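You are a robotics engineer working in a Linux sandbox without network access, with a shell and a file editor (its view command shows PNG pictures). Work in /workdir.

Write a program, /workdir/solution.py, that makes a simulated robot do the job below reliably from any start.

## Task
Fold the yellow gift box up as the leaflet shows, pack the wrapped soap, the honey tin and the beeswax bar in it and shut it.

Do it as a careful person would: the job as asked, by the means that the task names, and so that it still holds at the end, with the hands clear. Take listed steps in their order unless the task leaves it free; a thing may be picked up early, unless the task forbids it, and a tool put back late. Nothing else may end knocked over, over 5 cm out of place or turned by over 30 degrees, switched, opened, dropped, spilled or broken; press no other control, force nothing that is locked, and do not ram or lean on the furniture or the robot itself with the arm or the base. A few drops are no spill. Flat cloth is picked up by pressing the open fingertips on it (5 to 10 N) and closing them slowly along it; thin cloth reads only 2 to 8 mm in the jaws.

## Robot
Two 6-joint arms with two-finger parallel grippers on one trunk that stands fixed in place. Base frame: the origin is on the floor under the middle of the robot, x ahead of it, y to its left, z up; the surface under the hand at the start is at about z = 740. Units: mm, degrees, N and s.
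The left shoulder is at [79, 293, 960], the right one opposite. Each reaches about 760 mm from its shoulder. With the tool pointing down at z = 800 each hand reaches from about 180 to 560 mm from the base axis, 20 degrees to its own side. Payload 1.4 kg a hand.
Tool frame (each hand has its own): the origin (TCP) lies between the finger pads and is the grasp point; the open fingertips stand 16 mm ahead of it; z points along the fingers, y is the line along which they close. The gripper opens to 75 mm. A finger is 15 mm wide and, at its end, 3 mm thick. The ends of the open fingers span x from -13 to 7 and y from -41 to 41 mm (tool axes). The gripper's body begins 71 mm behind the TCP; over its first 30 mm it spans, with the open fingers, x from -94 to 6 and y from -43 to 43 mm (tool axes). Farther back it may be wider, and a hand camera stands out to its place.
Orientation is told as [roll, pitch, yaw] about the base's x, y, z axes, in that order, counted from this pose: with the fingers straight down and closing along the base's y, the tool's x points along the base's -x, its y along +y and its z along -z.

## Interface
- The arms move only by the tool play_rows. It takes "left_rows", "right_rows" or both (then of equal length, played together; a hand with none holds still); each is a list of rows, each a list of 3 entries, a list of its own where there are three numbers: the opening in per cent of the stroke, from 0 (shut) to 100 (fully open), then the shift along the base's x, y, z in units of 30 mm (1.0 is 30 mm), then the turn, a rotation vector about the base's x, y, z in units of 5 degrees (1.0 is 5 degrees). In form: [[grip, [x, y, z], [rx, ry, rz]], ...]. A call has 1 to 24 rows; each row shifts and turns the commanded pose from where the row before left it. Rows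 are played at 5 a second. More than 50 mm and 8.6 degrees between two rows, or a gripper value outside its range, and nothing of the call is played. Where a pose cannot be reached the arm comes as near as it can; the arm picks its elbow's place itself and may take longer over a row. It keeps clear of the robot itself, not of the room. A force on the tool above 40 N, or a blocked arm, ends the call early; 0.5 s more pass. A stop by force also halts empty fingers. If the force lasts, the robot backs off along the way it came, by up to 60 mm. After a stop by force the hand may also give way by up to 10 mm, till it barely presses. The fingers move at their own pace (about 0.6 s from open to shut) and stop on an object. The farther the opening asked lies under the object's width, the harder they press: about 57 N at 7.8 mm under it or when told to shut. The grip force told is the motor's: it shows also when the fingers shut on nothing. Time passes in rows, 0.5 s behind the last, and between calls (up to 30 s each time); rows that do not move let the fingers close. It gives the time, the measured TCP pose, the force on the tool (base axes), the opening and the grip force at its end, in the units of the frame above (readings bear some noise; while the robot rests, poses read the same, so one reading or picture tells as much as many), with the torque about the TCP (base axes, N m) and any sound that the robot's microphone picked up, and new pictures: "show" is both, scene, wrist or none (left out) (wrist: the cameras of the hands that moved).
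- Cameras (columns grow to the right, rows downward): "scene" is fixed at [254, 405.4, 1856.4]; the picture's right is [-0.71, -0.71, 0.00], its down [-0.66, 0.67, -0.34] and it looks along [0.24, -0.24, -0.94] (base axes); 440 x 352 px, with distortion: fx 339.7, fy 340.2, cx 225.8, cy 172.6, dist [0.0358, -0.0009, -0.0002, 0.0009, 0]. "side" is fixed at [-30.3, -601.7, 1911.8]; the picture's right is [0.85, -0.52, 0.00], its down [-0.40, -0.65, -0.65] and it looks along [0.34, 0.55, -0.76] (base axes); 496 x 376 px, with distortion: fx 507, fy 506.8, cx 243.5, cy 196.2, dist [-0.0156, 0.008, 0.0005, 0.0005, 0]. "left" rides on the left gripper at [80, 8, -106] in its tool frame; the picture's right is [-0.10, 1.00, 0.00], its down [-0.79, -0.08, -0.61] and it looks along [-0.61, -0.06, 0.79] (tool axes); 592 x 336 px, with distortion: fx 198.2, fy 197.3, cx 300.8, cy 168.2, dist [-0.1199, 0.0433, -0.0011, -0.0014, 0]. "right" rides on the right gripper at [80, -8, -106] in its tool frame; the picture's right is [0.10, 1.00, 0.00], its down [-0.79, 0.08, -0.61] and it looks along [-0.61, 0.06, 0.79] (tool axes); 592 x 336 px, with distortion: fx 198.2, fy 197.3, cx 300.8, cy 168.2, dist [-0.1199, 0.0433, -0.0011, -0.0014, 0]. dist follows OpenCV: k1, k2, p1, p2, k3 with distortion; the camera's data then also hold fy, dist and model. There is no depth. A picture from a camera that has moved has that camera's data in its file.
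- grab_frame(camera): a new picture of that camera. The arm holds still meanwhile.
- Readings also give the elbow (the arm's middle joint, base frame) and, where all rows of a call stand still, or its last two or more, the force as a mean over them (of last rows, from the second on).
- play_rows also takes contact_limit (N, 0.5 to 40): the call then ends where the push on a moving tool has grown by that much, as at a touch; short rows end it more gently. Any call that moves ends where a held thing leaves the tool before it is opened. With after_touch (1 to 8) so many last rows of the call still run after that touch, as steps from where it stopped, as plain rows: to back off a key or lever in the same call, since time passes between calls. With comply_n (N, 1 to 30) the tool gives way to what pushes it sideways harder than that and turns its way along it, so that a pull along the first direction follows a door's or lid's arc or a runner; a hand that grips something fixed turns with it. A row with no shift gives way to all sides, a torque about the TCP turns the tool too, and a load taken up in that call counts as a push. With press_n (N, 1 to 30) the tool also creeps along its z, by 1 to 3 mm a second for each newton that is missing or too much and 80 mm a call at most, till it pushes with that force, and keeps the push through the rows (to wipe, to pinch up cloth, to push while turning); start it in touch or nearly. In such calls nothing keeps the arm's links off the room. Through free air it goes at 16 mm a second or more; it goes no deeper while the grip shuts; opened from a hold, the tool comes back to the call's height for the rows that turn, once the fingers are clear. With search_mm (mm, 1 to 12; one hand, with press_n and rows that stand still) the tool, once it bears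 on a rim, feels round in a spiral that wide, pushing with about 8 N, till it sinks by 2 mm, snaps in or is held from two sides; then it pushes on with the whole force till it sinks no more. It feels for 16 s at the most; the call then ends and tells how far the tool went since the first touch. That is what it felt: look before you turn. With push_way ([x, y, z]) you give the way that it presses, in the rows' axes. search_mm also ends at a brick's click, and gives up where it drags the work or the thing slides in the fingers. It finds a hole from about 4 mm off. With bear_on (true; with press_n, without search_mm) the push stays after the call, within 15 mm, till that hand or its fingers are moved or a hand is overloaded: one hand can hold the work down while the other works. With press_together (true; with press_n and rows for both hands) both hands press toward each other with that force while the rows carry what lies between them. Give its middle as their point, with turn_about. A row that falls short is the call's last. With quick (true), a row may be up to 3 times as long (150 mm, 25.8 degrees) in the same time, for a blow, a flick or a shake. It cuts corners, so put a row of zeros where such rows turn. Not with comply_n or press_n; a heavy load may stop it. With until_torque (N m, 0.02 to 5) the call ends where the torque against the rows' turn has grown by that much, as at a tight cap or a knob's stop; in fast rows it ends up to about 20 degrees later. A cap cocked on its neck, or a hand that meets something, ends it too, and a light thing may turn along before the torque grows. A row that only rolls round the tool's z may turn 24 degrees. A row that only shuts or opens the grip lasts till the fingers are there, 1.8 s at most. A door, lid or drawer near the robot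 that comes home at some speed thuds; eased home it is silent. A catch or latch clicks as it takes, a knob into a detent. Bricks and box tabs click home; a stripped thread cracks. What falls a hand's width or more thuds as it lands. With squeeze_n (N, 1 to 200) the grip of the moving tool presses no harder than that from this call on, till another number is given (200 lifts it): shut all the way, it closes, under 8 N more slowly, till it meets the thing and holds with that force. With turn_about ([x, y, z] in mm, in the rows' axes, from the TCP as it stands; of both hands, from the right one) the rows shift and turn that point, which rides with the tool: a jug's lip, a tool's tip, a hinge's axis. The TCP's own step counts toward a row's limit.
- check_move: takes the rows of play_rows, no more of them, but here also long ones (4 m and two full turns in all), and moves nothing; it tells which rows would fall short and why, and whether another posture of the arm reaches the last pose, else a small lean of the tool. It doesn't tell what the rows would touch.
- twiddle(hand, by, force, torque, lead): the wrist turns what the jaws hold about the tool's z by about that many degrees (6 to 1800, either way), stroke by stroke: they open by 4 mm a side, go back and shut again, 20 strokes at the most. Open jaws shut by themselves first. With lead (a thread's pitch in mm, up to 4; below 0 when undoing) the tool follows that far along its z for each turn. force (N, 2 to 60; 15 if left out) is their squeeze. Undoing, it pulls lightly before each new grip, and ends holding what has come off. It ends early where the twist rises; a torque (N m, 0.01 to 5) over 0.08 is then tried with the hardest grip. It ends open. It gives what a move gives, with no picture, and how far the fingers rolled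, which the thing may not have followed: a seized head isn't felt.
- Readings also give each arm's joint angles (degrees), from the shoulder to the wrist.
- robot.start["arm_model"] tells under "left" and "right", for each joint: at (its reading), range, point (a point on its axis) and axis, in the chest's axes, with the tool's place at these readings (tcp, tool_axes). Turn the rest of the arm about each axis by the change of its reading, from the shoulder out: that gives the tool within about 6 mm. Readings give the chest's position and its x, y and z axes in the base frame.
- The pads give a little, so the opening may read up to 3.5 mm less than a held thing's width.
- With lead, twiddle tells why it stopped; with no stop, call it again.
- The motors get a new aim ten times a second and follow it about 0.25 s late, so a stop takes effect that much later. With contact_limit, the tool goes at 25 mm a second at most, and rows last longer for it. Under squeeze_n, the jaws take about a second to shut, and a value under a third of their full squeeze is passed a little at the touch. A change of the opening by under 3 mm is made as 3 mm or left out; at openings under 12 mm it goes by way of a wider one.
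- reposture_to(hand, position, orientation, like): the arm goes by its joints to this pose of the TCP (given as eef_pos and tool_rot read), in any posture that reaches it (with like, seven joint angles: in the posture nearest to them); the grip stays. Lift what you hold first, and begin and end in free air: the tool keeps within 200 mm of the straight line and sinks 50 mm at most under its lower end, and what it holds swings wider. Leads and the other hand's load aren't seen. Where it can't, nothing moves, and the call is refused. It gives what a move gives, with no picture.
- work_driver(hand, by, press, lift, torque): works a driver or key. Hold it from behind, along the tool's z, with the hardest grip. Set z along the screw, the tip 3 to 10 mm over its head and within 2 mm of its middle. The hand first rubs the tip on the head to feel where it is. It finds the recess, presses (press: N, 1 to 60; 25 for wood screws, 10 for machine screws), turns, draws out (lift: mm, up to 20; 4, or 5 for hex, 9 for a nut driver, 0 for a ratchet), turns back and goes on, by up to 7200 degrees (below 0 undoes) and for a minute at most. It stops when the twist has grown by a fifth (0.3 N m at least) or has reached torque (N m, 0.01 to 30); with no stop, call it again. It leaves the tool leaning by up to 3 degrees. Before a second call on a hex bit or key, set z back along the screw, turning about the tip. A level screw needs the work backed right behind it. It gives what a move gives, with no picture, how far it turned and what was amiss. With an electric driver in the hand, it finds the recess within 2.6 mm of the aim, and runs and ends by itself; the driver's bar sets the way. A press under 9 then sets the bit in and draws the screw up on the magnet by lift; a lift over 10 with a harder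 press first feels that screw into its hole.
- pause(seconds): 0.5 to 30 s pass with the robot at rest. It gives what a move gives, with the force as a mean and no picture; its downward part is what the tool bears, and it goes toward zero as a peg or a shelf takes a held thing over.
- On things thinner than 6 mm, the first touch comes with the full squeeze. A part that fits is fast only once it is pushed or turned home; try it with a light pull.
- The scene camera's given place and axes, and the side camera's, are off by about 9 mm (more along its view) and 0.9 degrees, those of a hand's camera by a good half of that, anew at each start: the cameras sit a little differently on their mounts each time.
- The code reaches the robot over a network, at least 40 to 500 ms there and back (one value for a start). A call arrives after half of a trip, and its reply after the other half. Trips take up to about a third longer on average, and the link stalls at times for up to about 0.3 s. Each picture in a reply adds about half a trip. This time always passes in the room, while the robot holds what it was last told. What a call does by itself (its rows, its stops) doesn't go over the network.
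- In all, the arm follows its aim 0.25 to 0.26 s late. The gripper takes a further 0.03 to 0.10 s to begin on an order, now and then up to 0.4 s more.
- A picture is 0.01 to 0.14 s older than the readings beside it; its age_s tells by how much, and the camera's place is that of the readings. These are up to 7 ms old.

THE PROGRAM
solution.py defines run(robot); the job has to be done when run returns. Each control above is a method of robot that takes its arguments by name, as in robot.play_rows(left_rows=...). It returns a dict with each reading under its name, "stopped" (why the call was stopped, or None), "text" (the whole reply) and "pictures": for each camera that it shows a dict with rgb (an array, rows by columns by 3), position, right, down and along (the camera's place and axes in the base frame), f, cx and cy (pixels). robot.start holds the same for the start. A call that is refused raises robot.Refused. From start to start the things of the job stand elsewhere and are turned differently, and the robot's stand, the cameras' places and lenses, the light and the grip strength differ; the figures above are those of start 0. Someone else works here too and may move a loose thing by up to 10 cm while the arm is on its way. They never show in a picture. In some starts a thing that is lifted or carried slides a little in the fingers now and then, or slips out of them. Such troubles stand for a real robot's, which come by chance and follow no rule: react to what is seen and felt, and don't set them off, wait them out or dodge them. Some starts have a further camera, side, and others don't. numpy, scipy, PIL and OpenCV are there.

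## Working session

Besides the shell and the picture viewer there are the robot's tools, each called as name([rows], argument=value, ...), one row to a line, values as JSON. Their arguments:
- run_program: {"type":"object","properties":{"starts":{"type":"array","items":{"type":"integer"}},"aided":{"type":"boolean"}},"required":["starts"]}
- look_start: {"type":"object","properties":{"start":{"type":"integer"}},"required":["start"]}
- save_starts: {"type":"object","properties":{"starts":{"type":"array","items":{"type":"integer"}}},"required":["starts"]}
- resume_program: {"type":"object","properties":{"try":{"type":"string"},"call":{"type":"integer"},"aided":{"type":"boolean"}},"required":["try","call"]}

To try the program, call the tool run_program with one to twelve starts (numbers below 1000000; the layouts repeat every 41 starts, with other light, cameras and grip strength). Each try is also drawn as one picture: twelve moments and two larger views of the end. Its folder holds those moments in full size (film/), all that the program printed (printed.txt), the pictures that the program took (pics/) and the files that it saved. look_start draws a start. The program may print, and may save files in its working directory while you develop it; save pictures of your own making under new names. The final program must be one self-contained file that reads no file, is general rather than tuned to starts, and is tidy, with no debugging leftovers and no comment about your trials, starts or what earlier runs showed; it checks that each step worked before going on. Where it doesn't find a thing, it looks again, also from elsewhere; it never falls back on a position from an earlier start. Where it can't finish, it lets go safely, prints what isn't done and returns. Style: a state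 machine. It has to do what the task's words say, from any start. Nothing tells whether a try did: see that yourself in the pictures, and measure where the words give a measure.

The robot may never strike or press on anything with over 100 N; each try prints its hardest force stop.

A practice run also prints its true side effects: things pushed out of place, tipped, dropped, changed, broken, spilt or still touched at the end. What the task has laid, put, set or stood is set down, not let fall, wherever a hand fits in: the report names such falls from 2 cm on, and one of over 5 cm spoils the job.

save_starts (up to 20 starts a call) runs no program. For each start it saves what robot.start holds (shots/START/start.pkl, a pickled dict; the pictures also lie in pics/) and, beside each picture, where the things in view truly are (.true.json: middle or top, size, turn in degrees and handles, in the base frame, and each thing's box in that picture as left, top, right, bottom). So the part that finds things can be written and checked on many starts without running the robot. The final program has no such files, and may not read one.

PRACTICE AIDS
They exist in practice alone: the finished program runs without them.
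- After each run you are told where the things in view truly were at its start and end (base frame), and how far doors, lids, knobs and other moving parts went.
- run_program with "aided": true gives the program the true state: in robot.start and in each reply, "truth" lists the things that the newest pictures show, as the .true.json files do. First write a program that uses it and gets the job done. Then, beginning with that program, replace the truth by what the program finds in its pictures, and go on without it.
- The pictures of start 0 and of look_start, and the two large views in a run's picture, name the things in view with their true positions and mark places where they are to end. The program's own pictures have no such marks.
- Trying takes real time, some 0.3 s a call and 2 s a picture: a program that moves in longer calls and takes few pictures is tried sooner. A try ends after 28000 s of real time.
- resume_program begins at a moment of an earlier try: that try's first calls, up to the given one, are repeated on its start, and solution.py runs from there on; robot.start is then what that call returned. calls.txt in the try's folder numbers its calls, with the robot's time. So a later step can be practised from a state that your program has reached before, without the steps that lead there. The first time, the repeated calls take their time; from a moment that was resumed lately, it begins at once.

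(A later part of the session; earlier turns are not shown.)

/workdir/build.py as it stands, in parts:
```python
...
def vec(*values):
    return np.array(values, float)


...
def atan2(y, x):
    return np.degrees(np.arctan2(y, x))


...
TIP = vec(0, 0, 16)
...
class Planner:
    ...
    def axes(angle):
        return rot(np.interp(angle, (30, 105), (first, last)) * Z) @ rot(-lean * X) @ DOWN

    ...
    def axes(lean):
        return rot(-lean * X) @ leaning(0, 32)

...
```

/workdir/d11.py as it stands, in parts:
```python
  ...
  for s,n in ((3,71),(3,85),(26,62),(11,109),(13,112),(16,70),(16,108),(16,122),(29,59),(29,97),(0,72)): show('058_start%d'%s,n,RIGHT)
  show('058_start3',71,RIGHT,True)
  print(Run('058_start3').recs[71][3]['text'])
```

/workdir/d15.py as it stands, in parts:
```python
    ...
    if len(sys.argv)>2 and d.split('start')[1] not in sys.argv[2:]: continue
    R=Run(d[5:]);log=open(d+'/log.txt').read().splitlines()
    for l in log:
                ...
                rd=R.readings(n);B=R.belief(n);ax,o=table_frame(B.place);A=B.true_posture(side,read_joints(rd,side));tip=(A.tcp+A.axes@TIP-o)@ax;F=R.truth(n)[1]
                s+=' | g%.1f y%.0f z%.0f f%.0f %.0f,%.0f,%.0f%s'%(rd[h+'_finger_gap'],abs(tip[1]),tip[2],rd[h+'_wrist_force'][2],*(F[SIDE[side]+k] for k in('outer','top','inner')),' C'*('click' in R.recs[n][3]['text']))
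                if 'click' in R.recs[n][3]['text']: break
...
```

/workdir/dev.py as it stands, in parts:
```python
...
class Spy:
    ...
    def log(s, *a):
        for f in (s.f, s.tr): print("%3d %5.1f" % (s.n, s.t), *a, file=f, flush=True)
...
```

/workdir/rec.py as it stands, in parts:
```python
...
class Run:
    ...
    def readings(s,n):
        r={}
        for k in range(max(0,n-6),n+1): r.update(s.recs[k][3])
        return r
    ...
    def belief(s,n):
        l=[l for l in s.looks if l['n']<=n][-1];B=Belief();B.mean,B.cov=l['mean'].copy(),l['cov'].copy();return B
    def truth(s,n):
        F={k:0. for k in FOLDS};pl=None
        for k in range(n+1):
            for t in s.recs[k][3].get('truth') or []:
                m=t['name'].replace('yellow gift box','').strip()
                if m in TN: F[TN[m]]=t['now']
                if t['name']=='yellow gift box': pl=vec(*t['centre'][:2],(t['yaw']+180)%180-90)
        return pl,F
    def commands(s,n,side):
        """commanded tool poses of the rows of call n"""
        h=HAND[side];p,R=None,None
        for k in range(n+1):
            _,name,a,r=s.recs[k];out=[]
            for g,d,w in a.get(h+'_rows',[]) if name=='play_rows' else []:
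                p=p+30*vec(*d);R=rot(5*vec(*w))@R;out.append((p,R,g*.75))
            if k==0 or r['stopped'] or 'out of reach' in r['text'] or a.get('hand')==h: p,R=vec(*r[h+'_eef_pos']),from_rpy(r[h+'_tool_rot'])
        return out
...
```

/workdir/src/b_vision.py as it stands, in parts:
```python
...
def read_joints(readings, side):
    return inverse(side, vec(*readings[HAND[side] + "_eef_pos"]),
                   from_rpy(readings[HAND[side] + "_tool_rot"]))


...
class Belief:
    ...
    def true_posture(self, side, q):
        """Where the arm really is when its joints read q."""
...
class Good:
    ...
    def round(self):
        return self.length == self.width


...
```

```bash
cd /workdir && python3 - <<'EOF'
from rec import *
for name in ('058_start11','058_start13','058_start25','058_start0','058_start3','058_start16'):
    R=Run(name);log=open(R.dir+'/log.txt').read().splitlines()
    for l in log:
        if 'carry' in l and 'flat' in l:
            n0=int(l.split()[0]);h=l.split()[3];side=1 if h=='left' else -1;s=''
            for n in range(n0,n0+4):
                if R.recs[n][1]!='play_rows': continue
                rd=R.readings(n);A=R.belief(n).true_posture(side,read_joints(rd,side));y=A.axes[:,1]
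                s+='\n     %d tip%s yaw%.0f roll%.1f F%s box%s'%(n,A.tcp+A.axes@TIP,atan2(-y[0],y[1]),np.degrees(np.arcsin(y[2])),vec(*rd[h+'_wrist_force']).round(),R.truth(n)[0])
            print(name[4:],l[l.index('carry'):],s)
EOF
```

```text
start11 carry left flat [[367.0, 253.0, -5.0], [412.0, 268.0, -13.0]] 
     49 tip[320.1 237.5 741.2] yaw3 roll0.2 F[ 1. -1. 13.] box[312. 239.   2.]
     50 tip[401.8 268.9 741. ] yaw-14 roll-0.1 F[ 2.  0. 14.] box[372. 263.  -3.]
     51 tip[410.3 268.4 828.3] yaw-13 roll0.3 F[ 1. -0. -2.] box[372. 263.  -3.]
start11 carry left flat [[366.0, 311.0, -18.0], [351.0, 361.0, -33.0]] 
     59 tip[380.3 261.6 741.1] yaw-3 roll0.2 F[ 1.  2. 15.] box[372. 263.  -3.]
     60 tip[356.7 346.8 741.4] yaw-33 roll0.1 F[ 6. -5. 10.] box[355. 304. -12.]
     61 tip[350.7 359.8 741.2] yaw-32 roll-0.1 F[-1.  1. 11.] box[348. 314. -14.]
     62 tip[350.3 361.2 828.1] yaw-32 roll0.1 F[ 0. -1. -2.] box[348. 314. -14.]
start11 carry left flat [[352.0, 343.0, -27.0], [347.0, 373.0, -39.0]] 
     70 tip[355.7 312.7 740.8] yaw-14 roll-0.2 F[-4. -1. 14.] box[348. 314. -14.]
     71 tip[345.2 371.  740.8] yaw-39 roll-0.2 F[-1.  0. 13.] box[341. 344. -22.]
     72 tip[347.2 372.8 828.6] yaw-39 roll0.1 F[ 0.  0. -2.] box[341. 344. -22.]
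start13 carry left flat [[458.0, 256.0, -36.0], [448.0, 256.0, -21.0]] 
     49 tip[467.5 255.  741.8] yaw-52 roll-0.5 F[ 3. -0. 14.] box[467. 259. -51.]
     50 tip[446.  256.8 742.5] yaw-21 roll-0.5 F[ 4.  1. 14.] box[458. 258. -50.]
     51 tip[447.7 256.9 742.4] yaw-21 roll-0.3 F[ 1.  2. 13.] box[458. 258. -50.]
     52 tip[447.  257.8 828.1] yaw-21 roll0.0 F[-8.  1. -1.] box[458. 258. -50.]
start25 carry left flat [[454.0, 134.0, 32.0], [439.0, 114.0, 7.0]] 
     48 tip[469.6 155.  741.3] yaw32 roll0.2 F[ 6. -2. 15.] box[464. 156.  32.]
     49 tip[439.2 113.1 741.4] yaw7 roll0.3 F[ 2. -3. 12.] box[435. 120.  32.]
     50 tip[439.1 113.  741.2] yaw7 roll0.3 F[-2. -1. 13.] box[435. 120.  32.]
     51 tip[437.5 114.2 827. ] yaw7 roll-0.1 F[ 1. -0. -1.] box[435. 120.  32.]
start0 carry left flat [[394.0, 186.0, -20.0], [419.0, 171.0, -30.0]] 
     49 tip[369.1 200.3 740.8] yaw-10 roll0.2 F[ 3. -1. 14.] box[371. 201. -10.]
     50 tip[408.7 175.8 740. ] yaw-30 roll-0.1 F[ 3. -1. 14.] box[405. 181. -11.]
     51 tip[419.3 174.1 827.9] yaw-30 roll0.4 F[-0. -0. -3.] box[405. 181. -11.]
start3 carry left flat [[476.0, 253.0, -30.0], [456.0, 268.0, -17.0]] 
     48 tip[495.4 238.1 742.1] yaw-42 roll-0.0 F[ 1.  1. 17.] box[480. 241. -42.]
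     49 tip[456.9 267.5 742.3] yaw-17 roll0.1 F[-3.  0. 13.] box[453. 263. -40.]
     50 tip[454.4 267.1 827.3] yaw-17 roll0.3 F[-2.  1. -3.] box[453. 263. -40.]
start16 carry left flat [[407.0, 211.0, -14.0], [442.0, 226.0, -21.0]] 
     49 tip[372.4 195.7 741.7] yaw-6 roll0.2 F[ 1.  1. 16.] box[362. 196.  -6.]
     50 tip[427.7 228.9 741.8] yaw-22 roll-0.1 F[ 2. -1. 14.] box[406. 220.  -7.]
     51 tip[442.5 226.  827.1] yaw-21 roll0.5 F[-1.  0. -2.] box[407. 220.  -7.]
start16 carry left flat [[420.0, 239.0, -20.0], [425.0, 259.0, -32.0]] 
     97 tip[414.2 220.4 741.5] yaw-7 roll0.2 F[-0.  0. 15.] box[405. 220.  -7.]
     98 tip[418.2 262.  741.7] yaw-32 roll-0.1 F[-1.  1. 14.] box[414. 249.  -9.]
     99 tip[424.5 260.7 826.6] yaw-32 roll0.5 F[ 5.  0. -2.] box[414. 249.  -9.]
```

```bash
cd /workdir && cat stub.py; cat all.sh; cat ed.py
```

```text
"""offline stand-in for the robot: python3 stub.py START [START...] [-v]"""
import sys,pickle,json,glob,time,traceback,os
os.environ.setdefault('OMP_NUM_THREADS','1');os.environ.setdefault('OPENBLAS_NUM_THREADS','1')
for f in('a_geom','b_vision','c_motion','d_ops','e_job'): exec(compile(open('src/%s.py'%f).read(),'src/%s.py'%f,'exec'))
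cv2.setNumThreads(1)
np.set_printoptions(precision=1,suppress=True,linewidth=200)
V='-v' in sys.argv
def truth(i):
    T={}
    for f in glob.glob('shots/%d/pics/*.true.json'%i):
        for t in json.load(open(f))['things']: T[t['name']]=t
    return T
def to_rpy(R):
    M=R@DOWN.T
    return [atan2(M[2,1],M[2,2]),np.degrees(np.arcsin(-np.clip(M[2,0],-1,1))),atan2(M[1,0],M[0,0])]
class Stub:
    class Refused(Exception): pass
    def __init__(s,i):
        Stub.me=s;s.start=pickle.load(open('shots/%d/start.pkl'%i,'rb'));s.t=0;s.cpu=0;s.calls=0;s.pics=0;s.rows=0;s.last=time.process_time()
        s.pose={n:[vec(*s.start[n+'_eef_pos']),from_rpy(s.start[n+'_tool_rot']),75.] for n in('left','right')}
        s.mount={n:View(n,s.start['pictures'][n],s.start) for n in s.pose};s.worst=99
    def tick(s,dt):
        c=time.process_time()-s.last;s.cpu+=c;s.t+=dt+.3+c;s.calls+=1
    def reply(s,**k):
        r=dict(stopped=None,text='heard: click',t=s.t,pictures={})
        for n,(p,R,g) in s.pose.items(): r.update({n+'_eef_pos':list(p),n+'_tool_rot':to_rpy(R),n+'_finger_gap':g})
        r.update(k);s.last=time.process_time();return r
    def play_rows(s,left_rows=None,right_rows=None,**k):
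        n=len(left_rows or right_rows);assert 1<=n<=24;s.tick(n/5+.5);s.rows+=n
        json.dumps([left_rows,right_rows,k])
        for name,rows in(('left',left_rows),('right',right_rows)):
            for g,d,w in rows or []:
                assert 0<=g<=100 and norm(vec(*d))*30<=50 and norm(vec(*w))*5<=8.6,(g,d,w)
                P=s.pose[name];P[0]=P[0]+30*vec(*d);P[1]=rot(5*vec(*w))@P[1];P[2]=g*.75
                sd=1 if name=='left' else -1;q=inverse(sd,P[0],P[1]);lw=leeway(sd,q);s.worst=min(s.worst,lw)
                if norm(Posture(sd,q).tcp-P[0])>1: print('   !! unreachable',name,P[0])
        return s.reply()
    def pause(s,seconds): assert .5<=seconds<=30;s.tick(seconds);return s.reply()
    def reposture_to(s,**k): json.dumps(k);s.tick(1);return s.reply()
    def grab_frame(s,camera):
        s.tick(.15);s.pics+=1;J=s.job;p=dict(s.start['pictures'][camera])
        if camera in s.pose:
            P=s.pose[camera];m=s.mount[camera];A=P[1]@m.axes
            p.update(position=list(P[0]+P[1]@m.position),right=list(A[:,0]),down=list(A[:,1]),along=list(A[:,2]))
        elif not J.tries[State.CREASE_FRONT,None]: return s.reply(pictures={camera:p})
        v=View(camera,p,s.reply());m=cv2.GaussianBlur(np.maximum(*[v.silhouette(J.belief.camera(v),[r+k*1.0*np.cross(r[1]-r[0],r[len(r)//2]-r[0])/norm(np.cross(r[1]-r[0],r[len(r)//2]-r[0])+1e-9) for r in J.belief.rims()]) for k in(1,-1)]),(0,0),.7)[...,None]
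        p['rgb']=np.uint8(m*vec(215,190,70)+(1-m)*vec(170,125,85))
        return s.reply(pictures={camera:p})
def _gap(self,side):
    g=self.arms[side].goal
    if g is not None and g.expect: return np.mean(g.expect)
    J=Stub.me.job
    return 40 if J.load else self.readings[HAND[side]+'_finger_gap']
Rig.gap=_gap
Rig.verify=lambda s,a:None
def spot_good(good,view,camera,support):
    p=GP.get(good)
    if p is None: return []
    u=view.project(camera,vec(*p[:2],755))
    return [(1,p.copy())] if (u>10).all() and (u<np.flip(view.card.shape)-10).all() else []
_put=Job.put
def put(self,side,path,place):
    _put(self,side,path,place)
    GP[self.good]=None if place is None else place.copy()
    if place is not None: CARRY.append('shuttle')
Job.put=put
_pick=Job.pick
def pick(self,good,*a):
    self.good=good
    if V: print('        pick',good.name,a)
    _pick(self,good,*a)
Job.pick=pick
_pull=Job.pull
def pull(self,good):
    _pull(self,good);GP[good]=self.spots[good].copy();CARRY.append('pull')
    if V: print('        pull',good.name,GP[good])
Job.pull=pull
_loc=Belief.locate
Belief.locate=lambda self,*a: None if getattr(self,'frozen',0) else _loc(self,*a)
_ns=Job.next_state
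def ns(self):
    r=_ns(self);R=Stub.me
    LOG.append('%5.0f cpu%4.0f %-13s %-12s at %s %s'%(R.t,R.cpu,r[0].name,getattr(r[1],'name',r[1]),self.belief.place.round(),{HAND[k][0]:v for k,v in self.holds.items() if v}))
    if V: print(LOG[-1])
    return r
Job.next_state=ns
_carry=Job.carry
def carry(self,side,legs):
    CARRY.append(HAND[side][0]+self.holds[side][0:2]);
    if V: print('        carry',HAND[side],self.holds[side],np.array(legs).round().tolist())
    _carry(self,side,legs)
Job.carry=carry
_rec=Job.recover
def rec(self):
    if V: traceback.print_exc(limit=-4)
    _rec(self)
Job.recover=rec
def _sfit(self,views):
    ok=_F(self,views)
    if getattr(self,'frozen',0): self.mean=keep[0]
    return ok
_F=Belief.fit;keep=[0]
def fit(self,views):
    keep[0]=self.mean.copy();return _sfit(self,views)
Belief.fit=fit
_sw=Belief.sweep
def sweep(self,views,name,*a):
    m=self[name];_sw(self,views,name,*a);self.reset(name,m,4)
Belief.sweep=sweep
_sv=Job.survey
def sv(self):
    _sv(self);t=self.T['yellow gift box'];B=self.belief;B.frozen=1
    B.reset('place',vec(*t['centre'][:2],(t['yaw']+180)%180-90),1)
    for n in FOLDS: B.reset(n,0,.4)
    v=View('scene',self.rig.robot.start['pictures']['scene'],self.rig.robot.start);_F(B,[v]);self.note_room([v,View('side',self.rig.robot.start['pictures']['side'],self.rig.robot.start)])
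Job.survey=sv
def one(i):
    global GP,LOG,CARRY
    T=truth(i);GP={g:vec(*T[g.name]['centre'][:2],T[g.name]['yaw']) for g in GOODS if g.name in T};LOG=[];CARRY=[]
    R=Stub(i);J=R.job=Job(R);J.T=T;print('== start',i)
    try: J.run()
    except Exception: traceback.print_exc();print(LOG[-1])
    print('   t %.0f cpu %.0f calls %d rows %d pics %d worst leeway %.1f'%(R.t,R.cpu,R.calls,R.rows,R.pics,R.worst),' '.join(CARRY),flush=True)
    return J
if __name__=='__main__':
    for i in [int(a) for a in sys.argv[1:] if a[0]!='-']: J=one(i)
#!/bin/bash
[ "$1" = show ] || (timeout 570 python3 stub.py $(seq 0 19) > /tmp/s1.txt 2>&1 & timeout 570 python3 stub.py $(seq 20 39) > /tmp/s2.txt 2>&1; wait)
cat /tmp/s1.txt /tmp/s2.txt | python3 -c "
import sys,re
ok=[]
for b in sys.stdin.read().split('== start ')[1:]:
    L=b.splitlines();m=re.search(r't (\d+) cpu (\d+).*leeway (\S+)(.*)',L[-1]);u=list(dict.fromkeys(l[:90] for l in L[1:-1] if 'is folded' not in l))
    if u or not m: print(L[0],u,L[-1][-40:])
    else: ok.append('%s:%s/%d'%(L[0],m[1],len(m[4].split())))
print(' '.join(ok))"
def sub(path,pairs):
    s=open(path).read()
    for a,b in pairs:
        assert s.count(a)==1,(s.count(a),a)
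        s=s.replace(a,b)
    open(path,'w').write(s)
def between(path,a,b,new):
    s=open(path).read();i=s.index(a);j=s.index(b,i) if b else len(s)
    open(path,'w').write(s[:i]+new+s[j:])
A,B,C,D,E=['src/%s.py'%n for n in('a_geom','b_vision','c_motion','d_ops','e_job')]
```

```bash
cd /workdir; wc -l src/*; cat mk.sh; cat ed.py
```

```text
   338 src/a_geom.py
   466 src/b_vision.py
   415 src/c_motion.py
   316 src/d_ops.py
   835 src/e_job.py
  2370 total
#!/bin/bash
# ./mk.sh            final build;  ./mk.sh dev "CAP=200"   adds the logging harness
cat src/a_geom.py src/b_vision.py src/c_motion.py src/d_ops.py src/e_job.py > build.py
if [ "$1" = dev ]; then { cat build.py; echo; echo "CAP=1e9;TROUBLES=99;STOP_AT=();EXPERIMENT=None"; echo "$2"; cat dev.py; } > solution.py; else cp build.py solution.py; fi
python3 -m py_compile solution.py && wc -l solution.py
def sub(path,pairs):
    s=open(path).read()
    for a,b in pairs:
        assert s.count(a)==1,(s.count(a),a)
        s=s.replace(a,b)
    open(path,'w').write(s)
def between(path,a,b,new):
    s=open(path).read();i=s.index(a);j=s.index(b,i) if b else len(s)
    open(path,'w').write(s[:i]+new+s[j:])
A,B,C,D,E=['src/%s.py'%n for n in('a_geom','b_vision','c_motion','d_ops','e_job')]
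```

```bash
cd /workdir; cat src/c_motion.py
```

```text
# ------------------------------------------------------------------------------------- motion

FULL_SQUEEZE = 200
MOST_GIVE = 118     # an arm that is aimed much farther beyond a contact counts as blocked
FLIP = vec(1, -1, 1)


@dataclass(frozen=True, eq=False)
class Move:
    """A goal for a hand: its `tip` at `point`, with these axes, pushing with `force`."""
    point: np.ndarray
    axes: np.ndarray
    gap: float
    force: np.ndarray
    tip: np.ndarray
    squeeze: float = FULL_SQUEEZE
    stride: float = 22      # mm a row
    stage: int = 0          # the part of its path that the move belongs to
    trim: float = None      # the hand is corrected if it ends farther off than this
    relax: bool = False     # corrections made under load are dropped
    dwell: float = 0
    expect: tuple = None    # the range in which the opening has to end
    within: float = None    # how near the tip has to come

    def then(self, point=None, axes=None, **changes):
        once = dict(trim=None, relax=False, dwell=0, expect=None, within=None)
        return replace(self, point=self.point if point is None else np.asarray(point, float),
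                       axes=self.axes if axes is None else axes, **{**once, **changes})

    def moved(self, axes, shift):
        return replace(self, point=axes @ self.point + shift, axes=axes @ self.axes, force=axes @ self.force)

    def turned(self, vector, centre):
        turn = rot(vector)
        return self.then(turn @ (self.point - centre) + centre, turn @ self.axes)

    def mirrored(self):
        return replace(self, point=self.point * FLIP, axes=self.axes * np.outer(FLIP, FLIP),
                       force=self.force * FLIP, tip=self.tip * FLIP)


class Path(list):
    """Moves in a row; each takes from the one before what it does not change."""

    @classmethod
    def start(cls, point, axes, gap, tip=TIP):
        return cls([Move(np.asarray(point, float), axes, gap, 0 * Z, tip)])

    def to(self, point=None, axes=None, **changes):
        self.append(self[-1].then(point, axes, **changes))
        return self

    def back(self, distance):
        return self.to(self[-1].point - distance * self[-1].axes[:, 2])

    def stage(self, number):
        return Path(move for move in self if move.stage == number)

    def on(self, side):
        """A path that was written for the left hand, for the hand of this side."""
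        return self if side == LEFT else Path(move.mirrored() for move in self)


def joints_at(belief, side, move, places):
    """The joint angles of a move at one or many places of its frame, with the force's share."""
    axes, origin = table_frame(places)
    point, tool = axes @ move.point + origin, axes @ move.axes
    q = belief.joints_for(side, point - tool @ move.tip, tool)
    if move.force.any():
        arm = Posture(side, q)
        give = np.degrees(arm.torques(point, axes @ move.force) / STIFFNESS)
        q = q + give * np.minimum(1, MOST_GIVE / norm(Posture(side, q + give).tcp - arm.tcp))[..., None]
    return q


ON_TABLE = vec(0, 0, 0)


class Arm:
    """What an arm has been told. Its goal is kept in the frame ON_TABLE."""

    def __init__(self, side, readings):
        self.side, self.name = side, HAND[side]
        self.gap, self.squeeze = min(readings[self.name + "_finger_gap"], STROKE), FULL_SQUEEZE
        self.goal = None
        self.restart(read_joints(readings, side))

    def restart(self, q):
        self.aim, self.sent, self.lead, self.trim = q, q, np.zeros(6), np.zeros(6)

    def command(self, aim):
        """The joint angles to send for an aim: friction is led by as much as it holds back."""
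        self.lead = np.clip(self.lead + (aim - self.aim) / 0.2, -1, 1)
        self.aim = aim
        return np.clip(aim + FRICTION * self.lead, LOWEST + 0.1, HIGHEST - 0.1)

    def shifts(self, postures):
        """Shift and turn of the tool from each posture to the next, from the last one sent."""
        tool = Posture(self.side, np.vstack([self.sent, postures]))
        turns = [rotvec(b @ a.T) for a, b in zip(tool.axes, tool.axes[1:])]
        return np.diff(tool.tcp, axis=0), np.array(turns)


class Rig:
    """Moves the arms. Forces are made by aiming beyond the contact as far as the joints yield."""

    def __init__(self, robot, belief):
        self.robot, self.belief, self.readings = robot, belief, robot.start
        self.arms = {side: Arm(side, robot.start) for side in HAND}
        self.fixed_cameras = [name for name in ("scene", "side") if name in robot.start["pictures"]]
        self.clicks = 0

    def call(self, control, **arguments):
        try:
            reply = getattr(self.robot, control)(**arguments)
        except self.robot.Refused as refusal:
            raise Trouble(f"{control} was refused: {refusal}") from None
        self.readings = {**self.readings, **reply}
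        self.clicks += any("heard" in line and "click" in line for line in reply["text"].splitlines())
        return reply

    def view(self, name):
        return View(name, self.call("grab_frame", camera=name)["pictures"][name], self.readings)

    def gap(self, side):
        return self.readings[HAND[side] + "_finger_gap"]

    def joints(self, side):
        return read_joints(self.readings, side)

    def measured(self, side, tip=TIP):
        """Where a hand really is, as a move in the frame ON_TABLE."""
        arm = self.belief.true_posture(side, self.joints(side))
        return Move(arm.tcp + arm.axes @ tip - TABLE * Z, arm.axes, self.arms[side].gap, 0 * Z, tip,
                    self.arms[side].squeeze)

    def goal(self, side, place):
        """A hand's present goal in the frame at this place."""
        axes, origin = table_frame(place)
        return self.arms[side].goal.then(stride=22).moved(axes.T, axes.T @ (TABLE * Z - origin))

    def play(self, tracks, **options):
        """Plays each hand's (joint angles, opening) pairs, split where one row would be too long."""
        arms = [self.arms[side] for side in tracks]
        postures = [np.array([arm.command(q) for q, _ in tracks[arm.side]]) for arm in arms]
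        lengths = [np.maximum(norm(shifts) / 47, norm(turns) / 8.2)
                   for shifts, turns in (arm.shifts(qs) for arm, qs in zip(arms, postures))]
        parts = np.floor(np.max(lengths, 0)).astype(int) + 1
        rows, sent = {}, {}
        for arm, qs in zip(arms, postures):
            before = np.vstack([arm.sent, qs[:-1]])
            sent[arm] = np.vstack([np.linspace(a, b, n + 1)[1:] for a, b, n in zip(before, qs, parts)])
            gaps = np.repeat([gap for _, gap in tracks[arm.side]], parts)
            rows[arm] = [[float(np.clip(100 * gap / STROKE, 0, 100)), (shift / 30).round(5).tolist(),
                          (turn / 5).round(5).tolist()] for gap, shift, turn in zip(gaps, *arm.shifts(sent[arm]))]
        for first in range(0, parts.sum(), 24):
            reply = self.call("play_rows", **{arm.name + "_rows": rows[arm][first:first + 24] for arm in arms},
                              **options)
            for arm in arms:
                arm.sent, arm.gap = sent[arm][:first + 24][-1], rows[arm][:first + 24][-1][0] * STROKE / 100
            if reply["stopped"] or "out of reach" in reply["text"]:
                for arm in arms:
                    arm.restart(self.joints(arm.side))
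                    arm.goal = self.measured(arm.side)
                raise Trouble(f"a move was cut short: {reply['stopped'] or 'out of reach'}")

    def between(self, arm, move, count):
        """The joint angles on a straight way from an arm's goal to the next."""
        old, track = arm.goal, []
        for share in np.arange(1, count + 1) / count:
            mixed = {key: getattr(old, key) * (1 - share) + getattr(move, key) * share
                     for key in ("point", "force", "tip")}
            q = joints_at(self.belief, arm.side, replace(move, axes=blend(old.axes, move.axes, share), **mixed),
                          ON_TABLE)
            if leeway(arm.side, q) < -3:
                raise Trouble(f"the {arm.name} hand cannot reach that far")
            track.append((q + arm.trim * (1 - share * move.relax), move.gap))
        arm.goal, arm.trim = move, arm.trim * (not move.relax)
        return track

    def correct(self, arm):
        """Aims again for what the arm has fallen short of its goal."""
        for _ in range(1 if arm.goal.trim > 2 else 2):
            if norm(self.measured(arm.side, arm.goal.tip).point - arm.goal.point) < arm.goal.trim:
                return
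            wanted = joints_at(self.belief, arm.side, arm.goal.then(force=0 * Z), ON_TABLE)
            arm.trim = arm.trim + np.clip(0.8 * (wanted - self.joints(arm.side)), -5, 5)
            self.play({arm.side: self.between(arm, replace(arm.goal, relax=False), 1)})

    def follow(self, paths, place):
        """Takes one hand, or both in step, along paths that are given in the frame at this place."""
        axes, origin = table_frame(place)
        arms = [self.arms[side] for side in paths]
        tracks, options = {side: [] for side in paths}, {}

        def flush():
            if tracks[arms[0].side]:
                self.play(tracks, **options)
            for track in (*tracks.values(), options):
                track.clear()

        def rest(count):
            for track in tracks.values():
                track += track[-1:] * count

        for moves in zip(*paths.values()):
            moves = [move.moved(axes, origin - TABLE * Z) for move in moves]
            first, move = arms[0], moves[0]
            if len(arms) == 1 and move.squeeze != first.squeeze:
                flush()
                options["squeeze_n"] = first.squeeze = move.squeeze
            if move.gap != first.goal.gap:
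                rest(1)
            count = max(rows_between(arm.goal, goal) for arm, goal in zip(arms, moves))
            for arm, goal in zip(arms, moves):
                tracks[arm.side] += self.between(arm, goal, count)
            if move.trim:
                flush()
                self.correct(first)
            if move.dwell > 1 or (move.dwell and move.trim):
                flush()
                self.call("pause", seconds=max(move.dwell, 0.5))
            else:
                rest(round(5 * move.dwell))
            if move.expect or move.within:
                flush()
                self.verify(first)
        flush()

    def verify(self, arm):
        goal, gap = arm.goal, self.gap(arm.side)
        if goal.expect and not goal.expect[0] <= gap <= goal.expect[1]:
            raise Trouble(f"the {arm.name} fingers are {gap:.1f} mm apart, not {goal.expect[0]} to {goal.expect[1]}")
        miss = norm(self.measured(arm.side, goal.tip).point - goal.point)
        if goal.within and miss > goal.within:
            raise Trouble(f"the {arm.name} hand has stopped {miss:.0f} mm short")

    def swing(self, side, route, gap):
        """Moves an arm by its joints through the postures of a route in free air."""
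        arm, track = self.arms[side], []
        for a, b in zip([arm.aim, *route], route):
            shifts, turns = arm.shifts(np.linspace(a, b, 9))
            count = math.ceil(8 * max(norm(shifts[1:]).max() / 42, norm(turns[1:]).max() / 7.5, 0.01))
            track += list(np.linspace(a, b, count + 1)[1:])
        track.insert(-1, 0.7 * track[-1] + 0.3 * [arm.aim, *track][-2])
        arm.trim = np.zeros(6)
        self.play({side: [(q, arm.gap if k < 0.4 * (len(track) - 1) else gap) for k, q in enumerate(track)]})
        tool = self.belief.true_posture(side, route[-1])
        arm.goal = Move(tool.tcp + tool.axes @ TIP - TABLE * Z, tool.axes, gap, 0 * Z, TIP, arm.squeeze)

    def resync(self, side):
        """In free air: makes the robot's commanded pose the one that the arm is at."""
        name, q = HAND[side], self.joints(side)
        self.call("reposture_to", hand=name, position=list(self.readings[name + "_eef_pos"]),
                  orientation=list(self.readings[name + "_tool_rot"]))
        self.arms[side].restart(q)
        self.arms[side].goal = self.measured(side)


def rows_between(old, new):
    shift = max(norm(new.point - old.point), norm(new.point - new.axes @ new.tip - old.point + old.axes @ old.tip))
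    turn = norm(rotvec(new.axes @ old.axes.T))
    return max(1, math.ceil(max(shift, 3.5 * turn) / new.stride - 0.05), math.ceil(norm(new.force - old.force) / 4))


# ----------------------------------------------------------------------------------- planning

@dataclass
class Task:
    """A path for one hand, and the move at which the other hand stays meanwhile."""
    side: int
    path: list
    partner: Move = None


def grid(step, *spans):
    """Places within these spans of x, y and yaw, so many millimetres and half as many degrees apart."""
    ranges = [np.arange(low, high + 1, step / share) for (low, high), share in zip(spans, (1, 1, 2))]
    return np.array(list(itertools.product(*ranges)))


PLACES, FINE_PLACES = (grid(step, (260, 560), (-40, 400), (-60, 60)) for step in (20, 10))
NUDGES = grid(10, (-40, 120), (-100, 100), (-30, 30))
FOOTING = np.array([(x, y, 0) for x in (-55, 55) for y in (-150, 150)], float)
FLAT_FOOTING = np.vstack([FOOTING, [(-135, -50, 0), (-135, 50, 0)]])


def apart(first, second):
    """The least distance between two sets of spheres."""
    (a, ra), (b, rb) = first, second
    squares = dot(a, a)[..., None] + dot(b, b)[..., None, :] - 2 * a @ np.swapaxes(b, -1, -2)
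    return (np.sqrt(np.maximum(squares, 0)) - ra[:, None] - rb).min((-2, -1))


class Planner:
    """Finds places for the box at which the arms can work, and free ways for the arms."""

    def __init__(self, belief):
        self.belief, self.solids, self.table_edge = belief, {}, 0.0
        self.random = np.random.default_rng(0)

    def set_solid(self, name, corners):
        self.solids[name] = np.unique(ConvexHull(corners).equations.round(4), axis=0)

    def clearance(self, points, radii=0.0, skip=()):
        """The least distance of spheres from the things that stand on the table."""
        least = np.full(points.shape[:-2], 200.0)
        for name, planes in self.solids.items():
            if name not in skip:
                least = np.minimum(least, ((points @ planes[:, :3].T + planes[:, 3]).max(-1) - radii).min(-1))
        return least

    def spheres(self, side, move, places):
        axes, origin = table_frame(places)
        tool = axes @ move.axes
        return Posture(side, inverse(side, axes @ move.point + origin - tool @ move.tip, tool)).spheres(move.gap)

    def leeway(self, side, move, places):
        moves = (move, move.then(force=0 * Z))[:1 + (norm(move.force) > 4)]
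        return np.min([leeway(side, joints_at(self.belief, side, move, places)) for move in moves], 0)

    def box_clearance(self, folds, places):
        return self.clearance(placed(places, np.vstack(panel_points(folds, "rim"))[::2]))

    def comfort(self, places, tasks, shapes, footing, keep=80, cost=0.0):
        """For each place, how much room the tasks have there less the cost; -inf without room."""
        score = np.where(placed(places, footing)[..., 0].min(-1) >= self.table_edge, 12.0, -np.inf)
        poses = [(task.side, move) for task in tasks for move in task.path]
        poses += [(-task.side, task.partner) for task in tasks if task.partner]
        alive = np.flatnonzero(score > 0)
        for side, move in poses[::5] + poses:
            score[alive] = np.minimum(score[alive], self.leeway(side, move, places[alive]))
            alive = alive[score[alive] > 1]
        room = np.min([self.box_clearance(folds, places[alive]) for folds in shapes] + [36 + 0 * alive], 0)
        best = np.argsort(-np.where(room > 6, (score - cost)[alive] + room / 4, -np.inf))[:keep]
        alive, room = alive[best], room[best]
        for task in tasks:
            partner = task.partner and self.spheres(-task.side, task.partner, places[alive])
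            if partner:
                room = np.minimum(room, self.clearance(*partner))
            for move in task.path:
                spheres = self.spheres(task.side, move, places[alive])
                room = np.minimum(room, self.clearance(*spheres))
                if partner:
                    room = np.minimum(room, apart(spheres, partner) - 6)
        result = np.full(len(places), -np.inf)
        result[alive] = np.where(room > 6, score[alive] + room / 4, -np.inf)
        return result - cost

    def comfort_here(self, tasks, shapes=(), footing=FOOTING):
        return self.comfort(self.belief.place[None], tasks, shapes, footing)[0]

    def carry_room(self, side, grip, legs):
        """Whether a hand can slide the box from place to place without touching anything."""
        way = np.vstack([np.linspace(a, b, 8) for a, b in zip(legs, legs[1:])])
        room = np.minimum(self.box_clearance(self.belief.folds, way), self.clearance(*self.spheres(side, grip, way)))
        return self.leeway(side, grip, way).min() > -1 and room.min() > min(room[0] - 3, 6)

    def station(self, side, grip, tasks, shapes, places, flat):
        """(score, places on the way): the best place for the tasks that this grip can slide the box to."""
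        here = self.belief.place
        places, footing = np.vstack([here, places]), FLAT_FOOTING if flat else FOOTING
        cost = norm((places - here) * (1, 1, 3 + 3 * flat)) / 60 + 3 * (np.arange(len(places)) > 0)
        scores = self.comfort(places, [Task(side, [grip]), *tasks], shapes, footing, cost=cost)
        for index in np.argsort(-scores)[:min(12, np.isfinite(scores).sum())]:
            goal = places[index]
            if index == 0:
                return scores[0], []
            shifts = [(0, 0, 0)] + [(x, y, 0) for x in (-60, 0, 60) for y in (-60, 0, 60)]
            for shift, turned in itertools.product(shifts, (0.5, 0, 1)):
                via = here + (goal - here) * (0.5, 0.5, turned) + shift
                on_table = placed(via, FOOTING)[:, 0].min() >= self.table_edge - 20
                if on_table and self.carry_room(side, grip, [here, via, goal]):
                    return scores[index], [via, goal]
        return -np.inf, None

    def route(self, side, start, goal, gap, other, load=0.0):
        """Postures that lead an arm from start to goal, clear of the box and of everything else."""
        card = cKDTree(placed(self.belief.place, np.vstack(panel_points(self.belief.folds, "cloud"))))

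        def shortfall(routes):
            legs = np.linspace(routes[:, :-1], routes[:, 1:], 9, axis=2).reshape(len(routes), -1, 6)
            arm = self.belief.true_posture(side, legs)
            centres, radii = arm.spheres(gap)
            hand = centres[..., 8:, :]
            room = np.min([(card.query(hand, distance_upper_bound=80)[0] - radii[8:]).min(-1),
                           (centres[..., 2] - radii).min(-1) - TABLE, self.clearance(centres, radii),
                           apart((centres, radii), other) - 20, 4 * leeway(side, legs) + 20], 0)
            if load:
                room = np.min([room, card.query(arm.tcp)[0] - load, self.clearance(arm.tcp[..., None, :], load),
                               arm.tcp[..., 2] - load - TABLE], 0)
            # Near its ends a route cannot have more room than the ends themselves.
            ends = [room[:, [k]] - 4 + 0.25 * norm(arm.tcp - arm.tcp[:, [k]]) for k in (0, -1)]
            return (np.minimum(np.minimum(*ends), 24) - room).max(1)

        def length(routes):
            return np.abs(np.diff(routes, axis=1)).max(2).sum(1)

        if shortfall(np.array([[start, goal]]))[0] <= 0:
            return [goal]
        heights = (40, 100, 180)
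        routes = [[start, lifted(start + a * (goal - start), up), lifted(goal + b * (start - goal), down), goal]
                  for up, down in itertools.product(heights, heights) for a, b in ((0, 0), (0.3, 0.3))]
        routes = np.array(routes)
        for attempt in range(6):
            missing = shortfall(routes)
            order = np.argsort(length(routes) + 40 * np.maximum(missing, 0))
            if missing[order[0]] <= 2 * attempt:
                return list(routes[order[0], 1:])
            parents = routes[np.resize(order[:5], 50)]
            parents[5:, 1:3] += self.random.normal(0, (10, 10, 14, 16, 16, 25), (45, 2, 6))
            routes = np.clip(parents, LOWEST, HIGHEST)
        raise Trouble(f"there is no free way for the {HAND[side]} arm")
```

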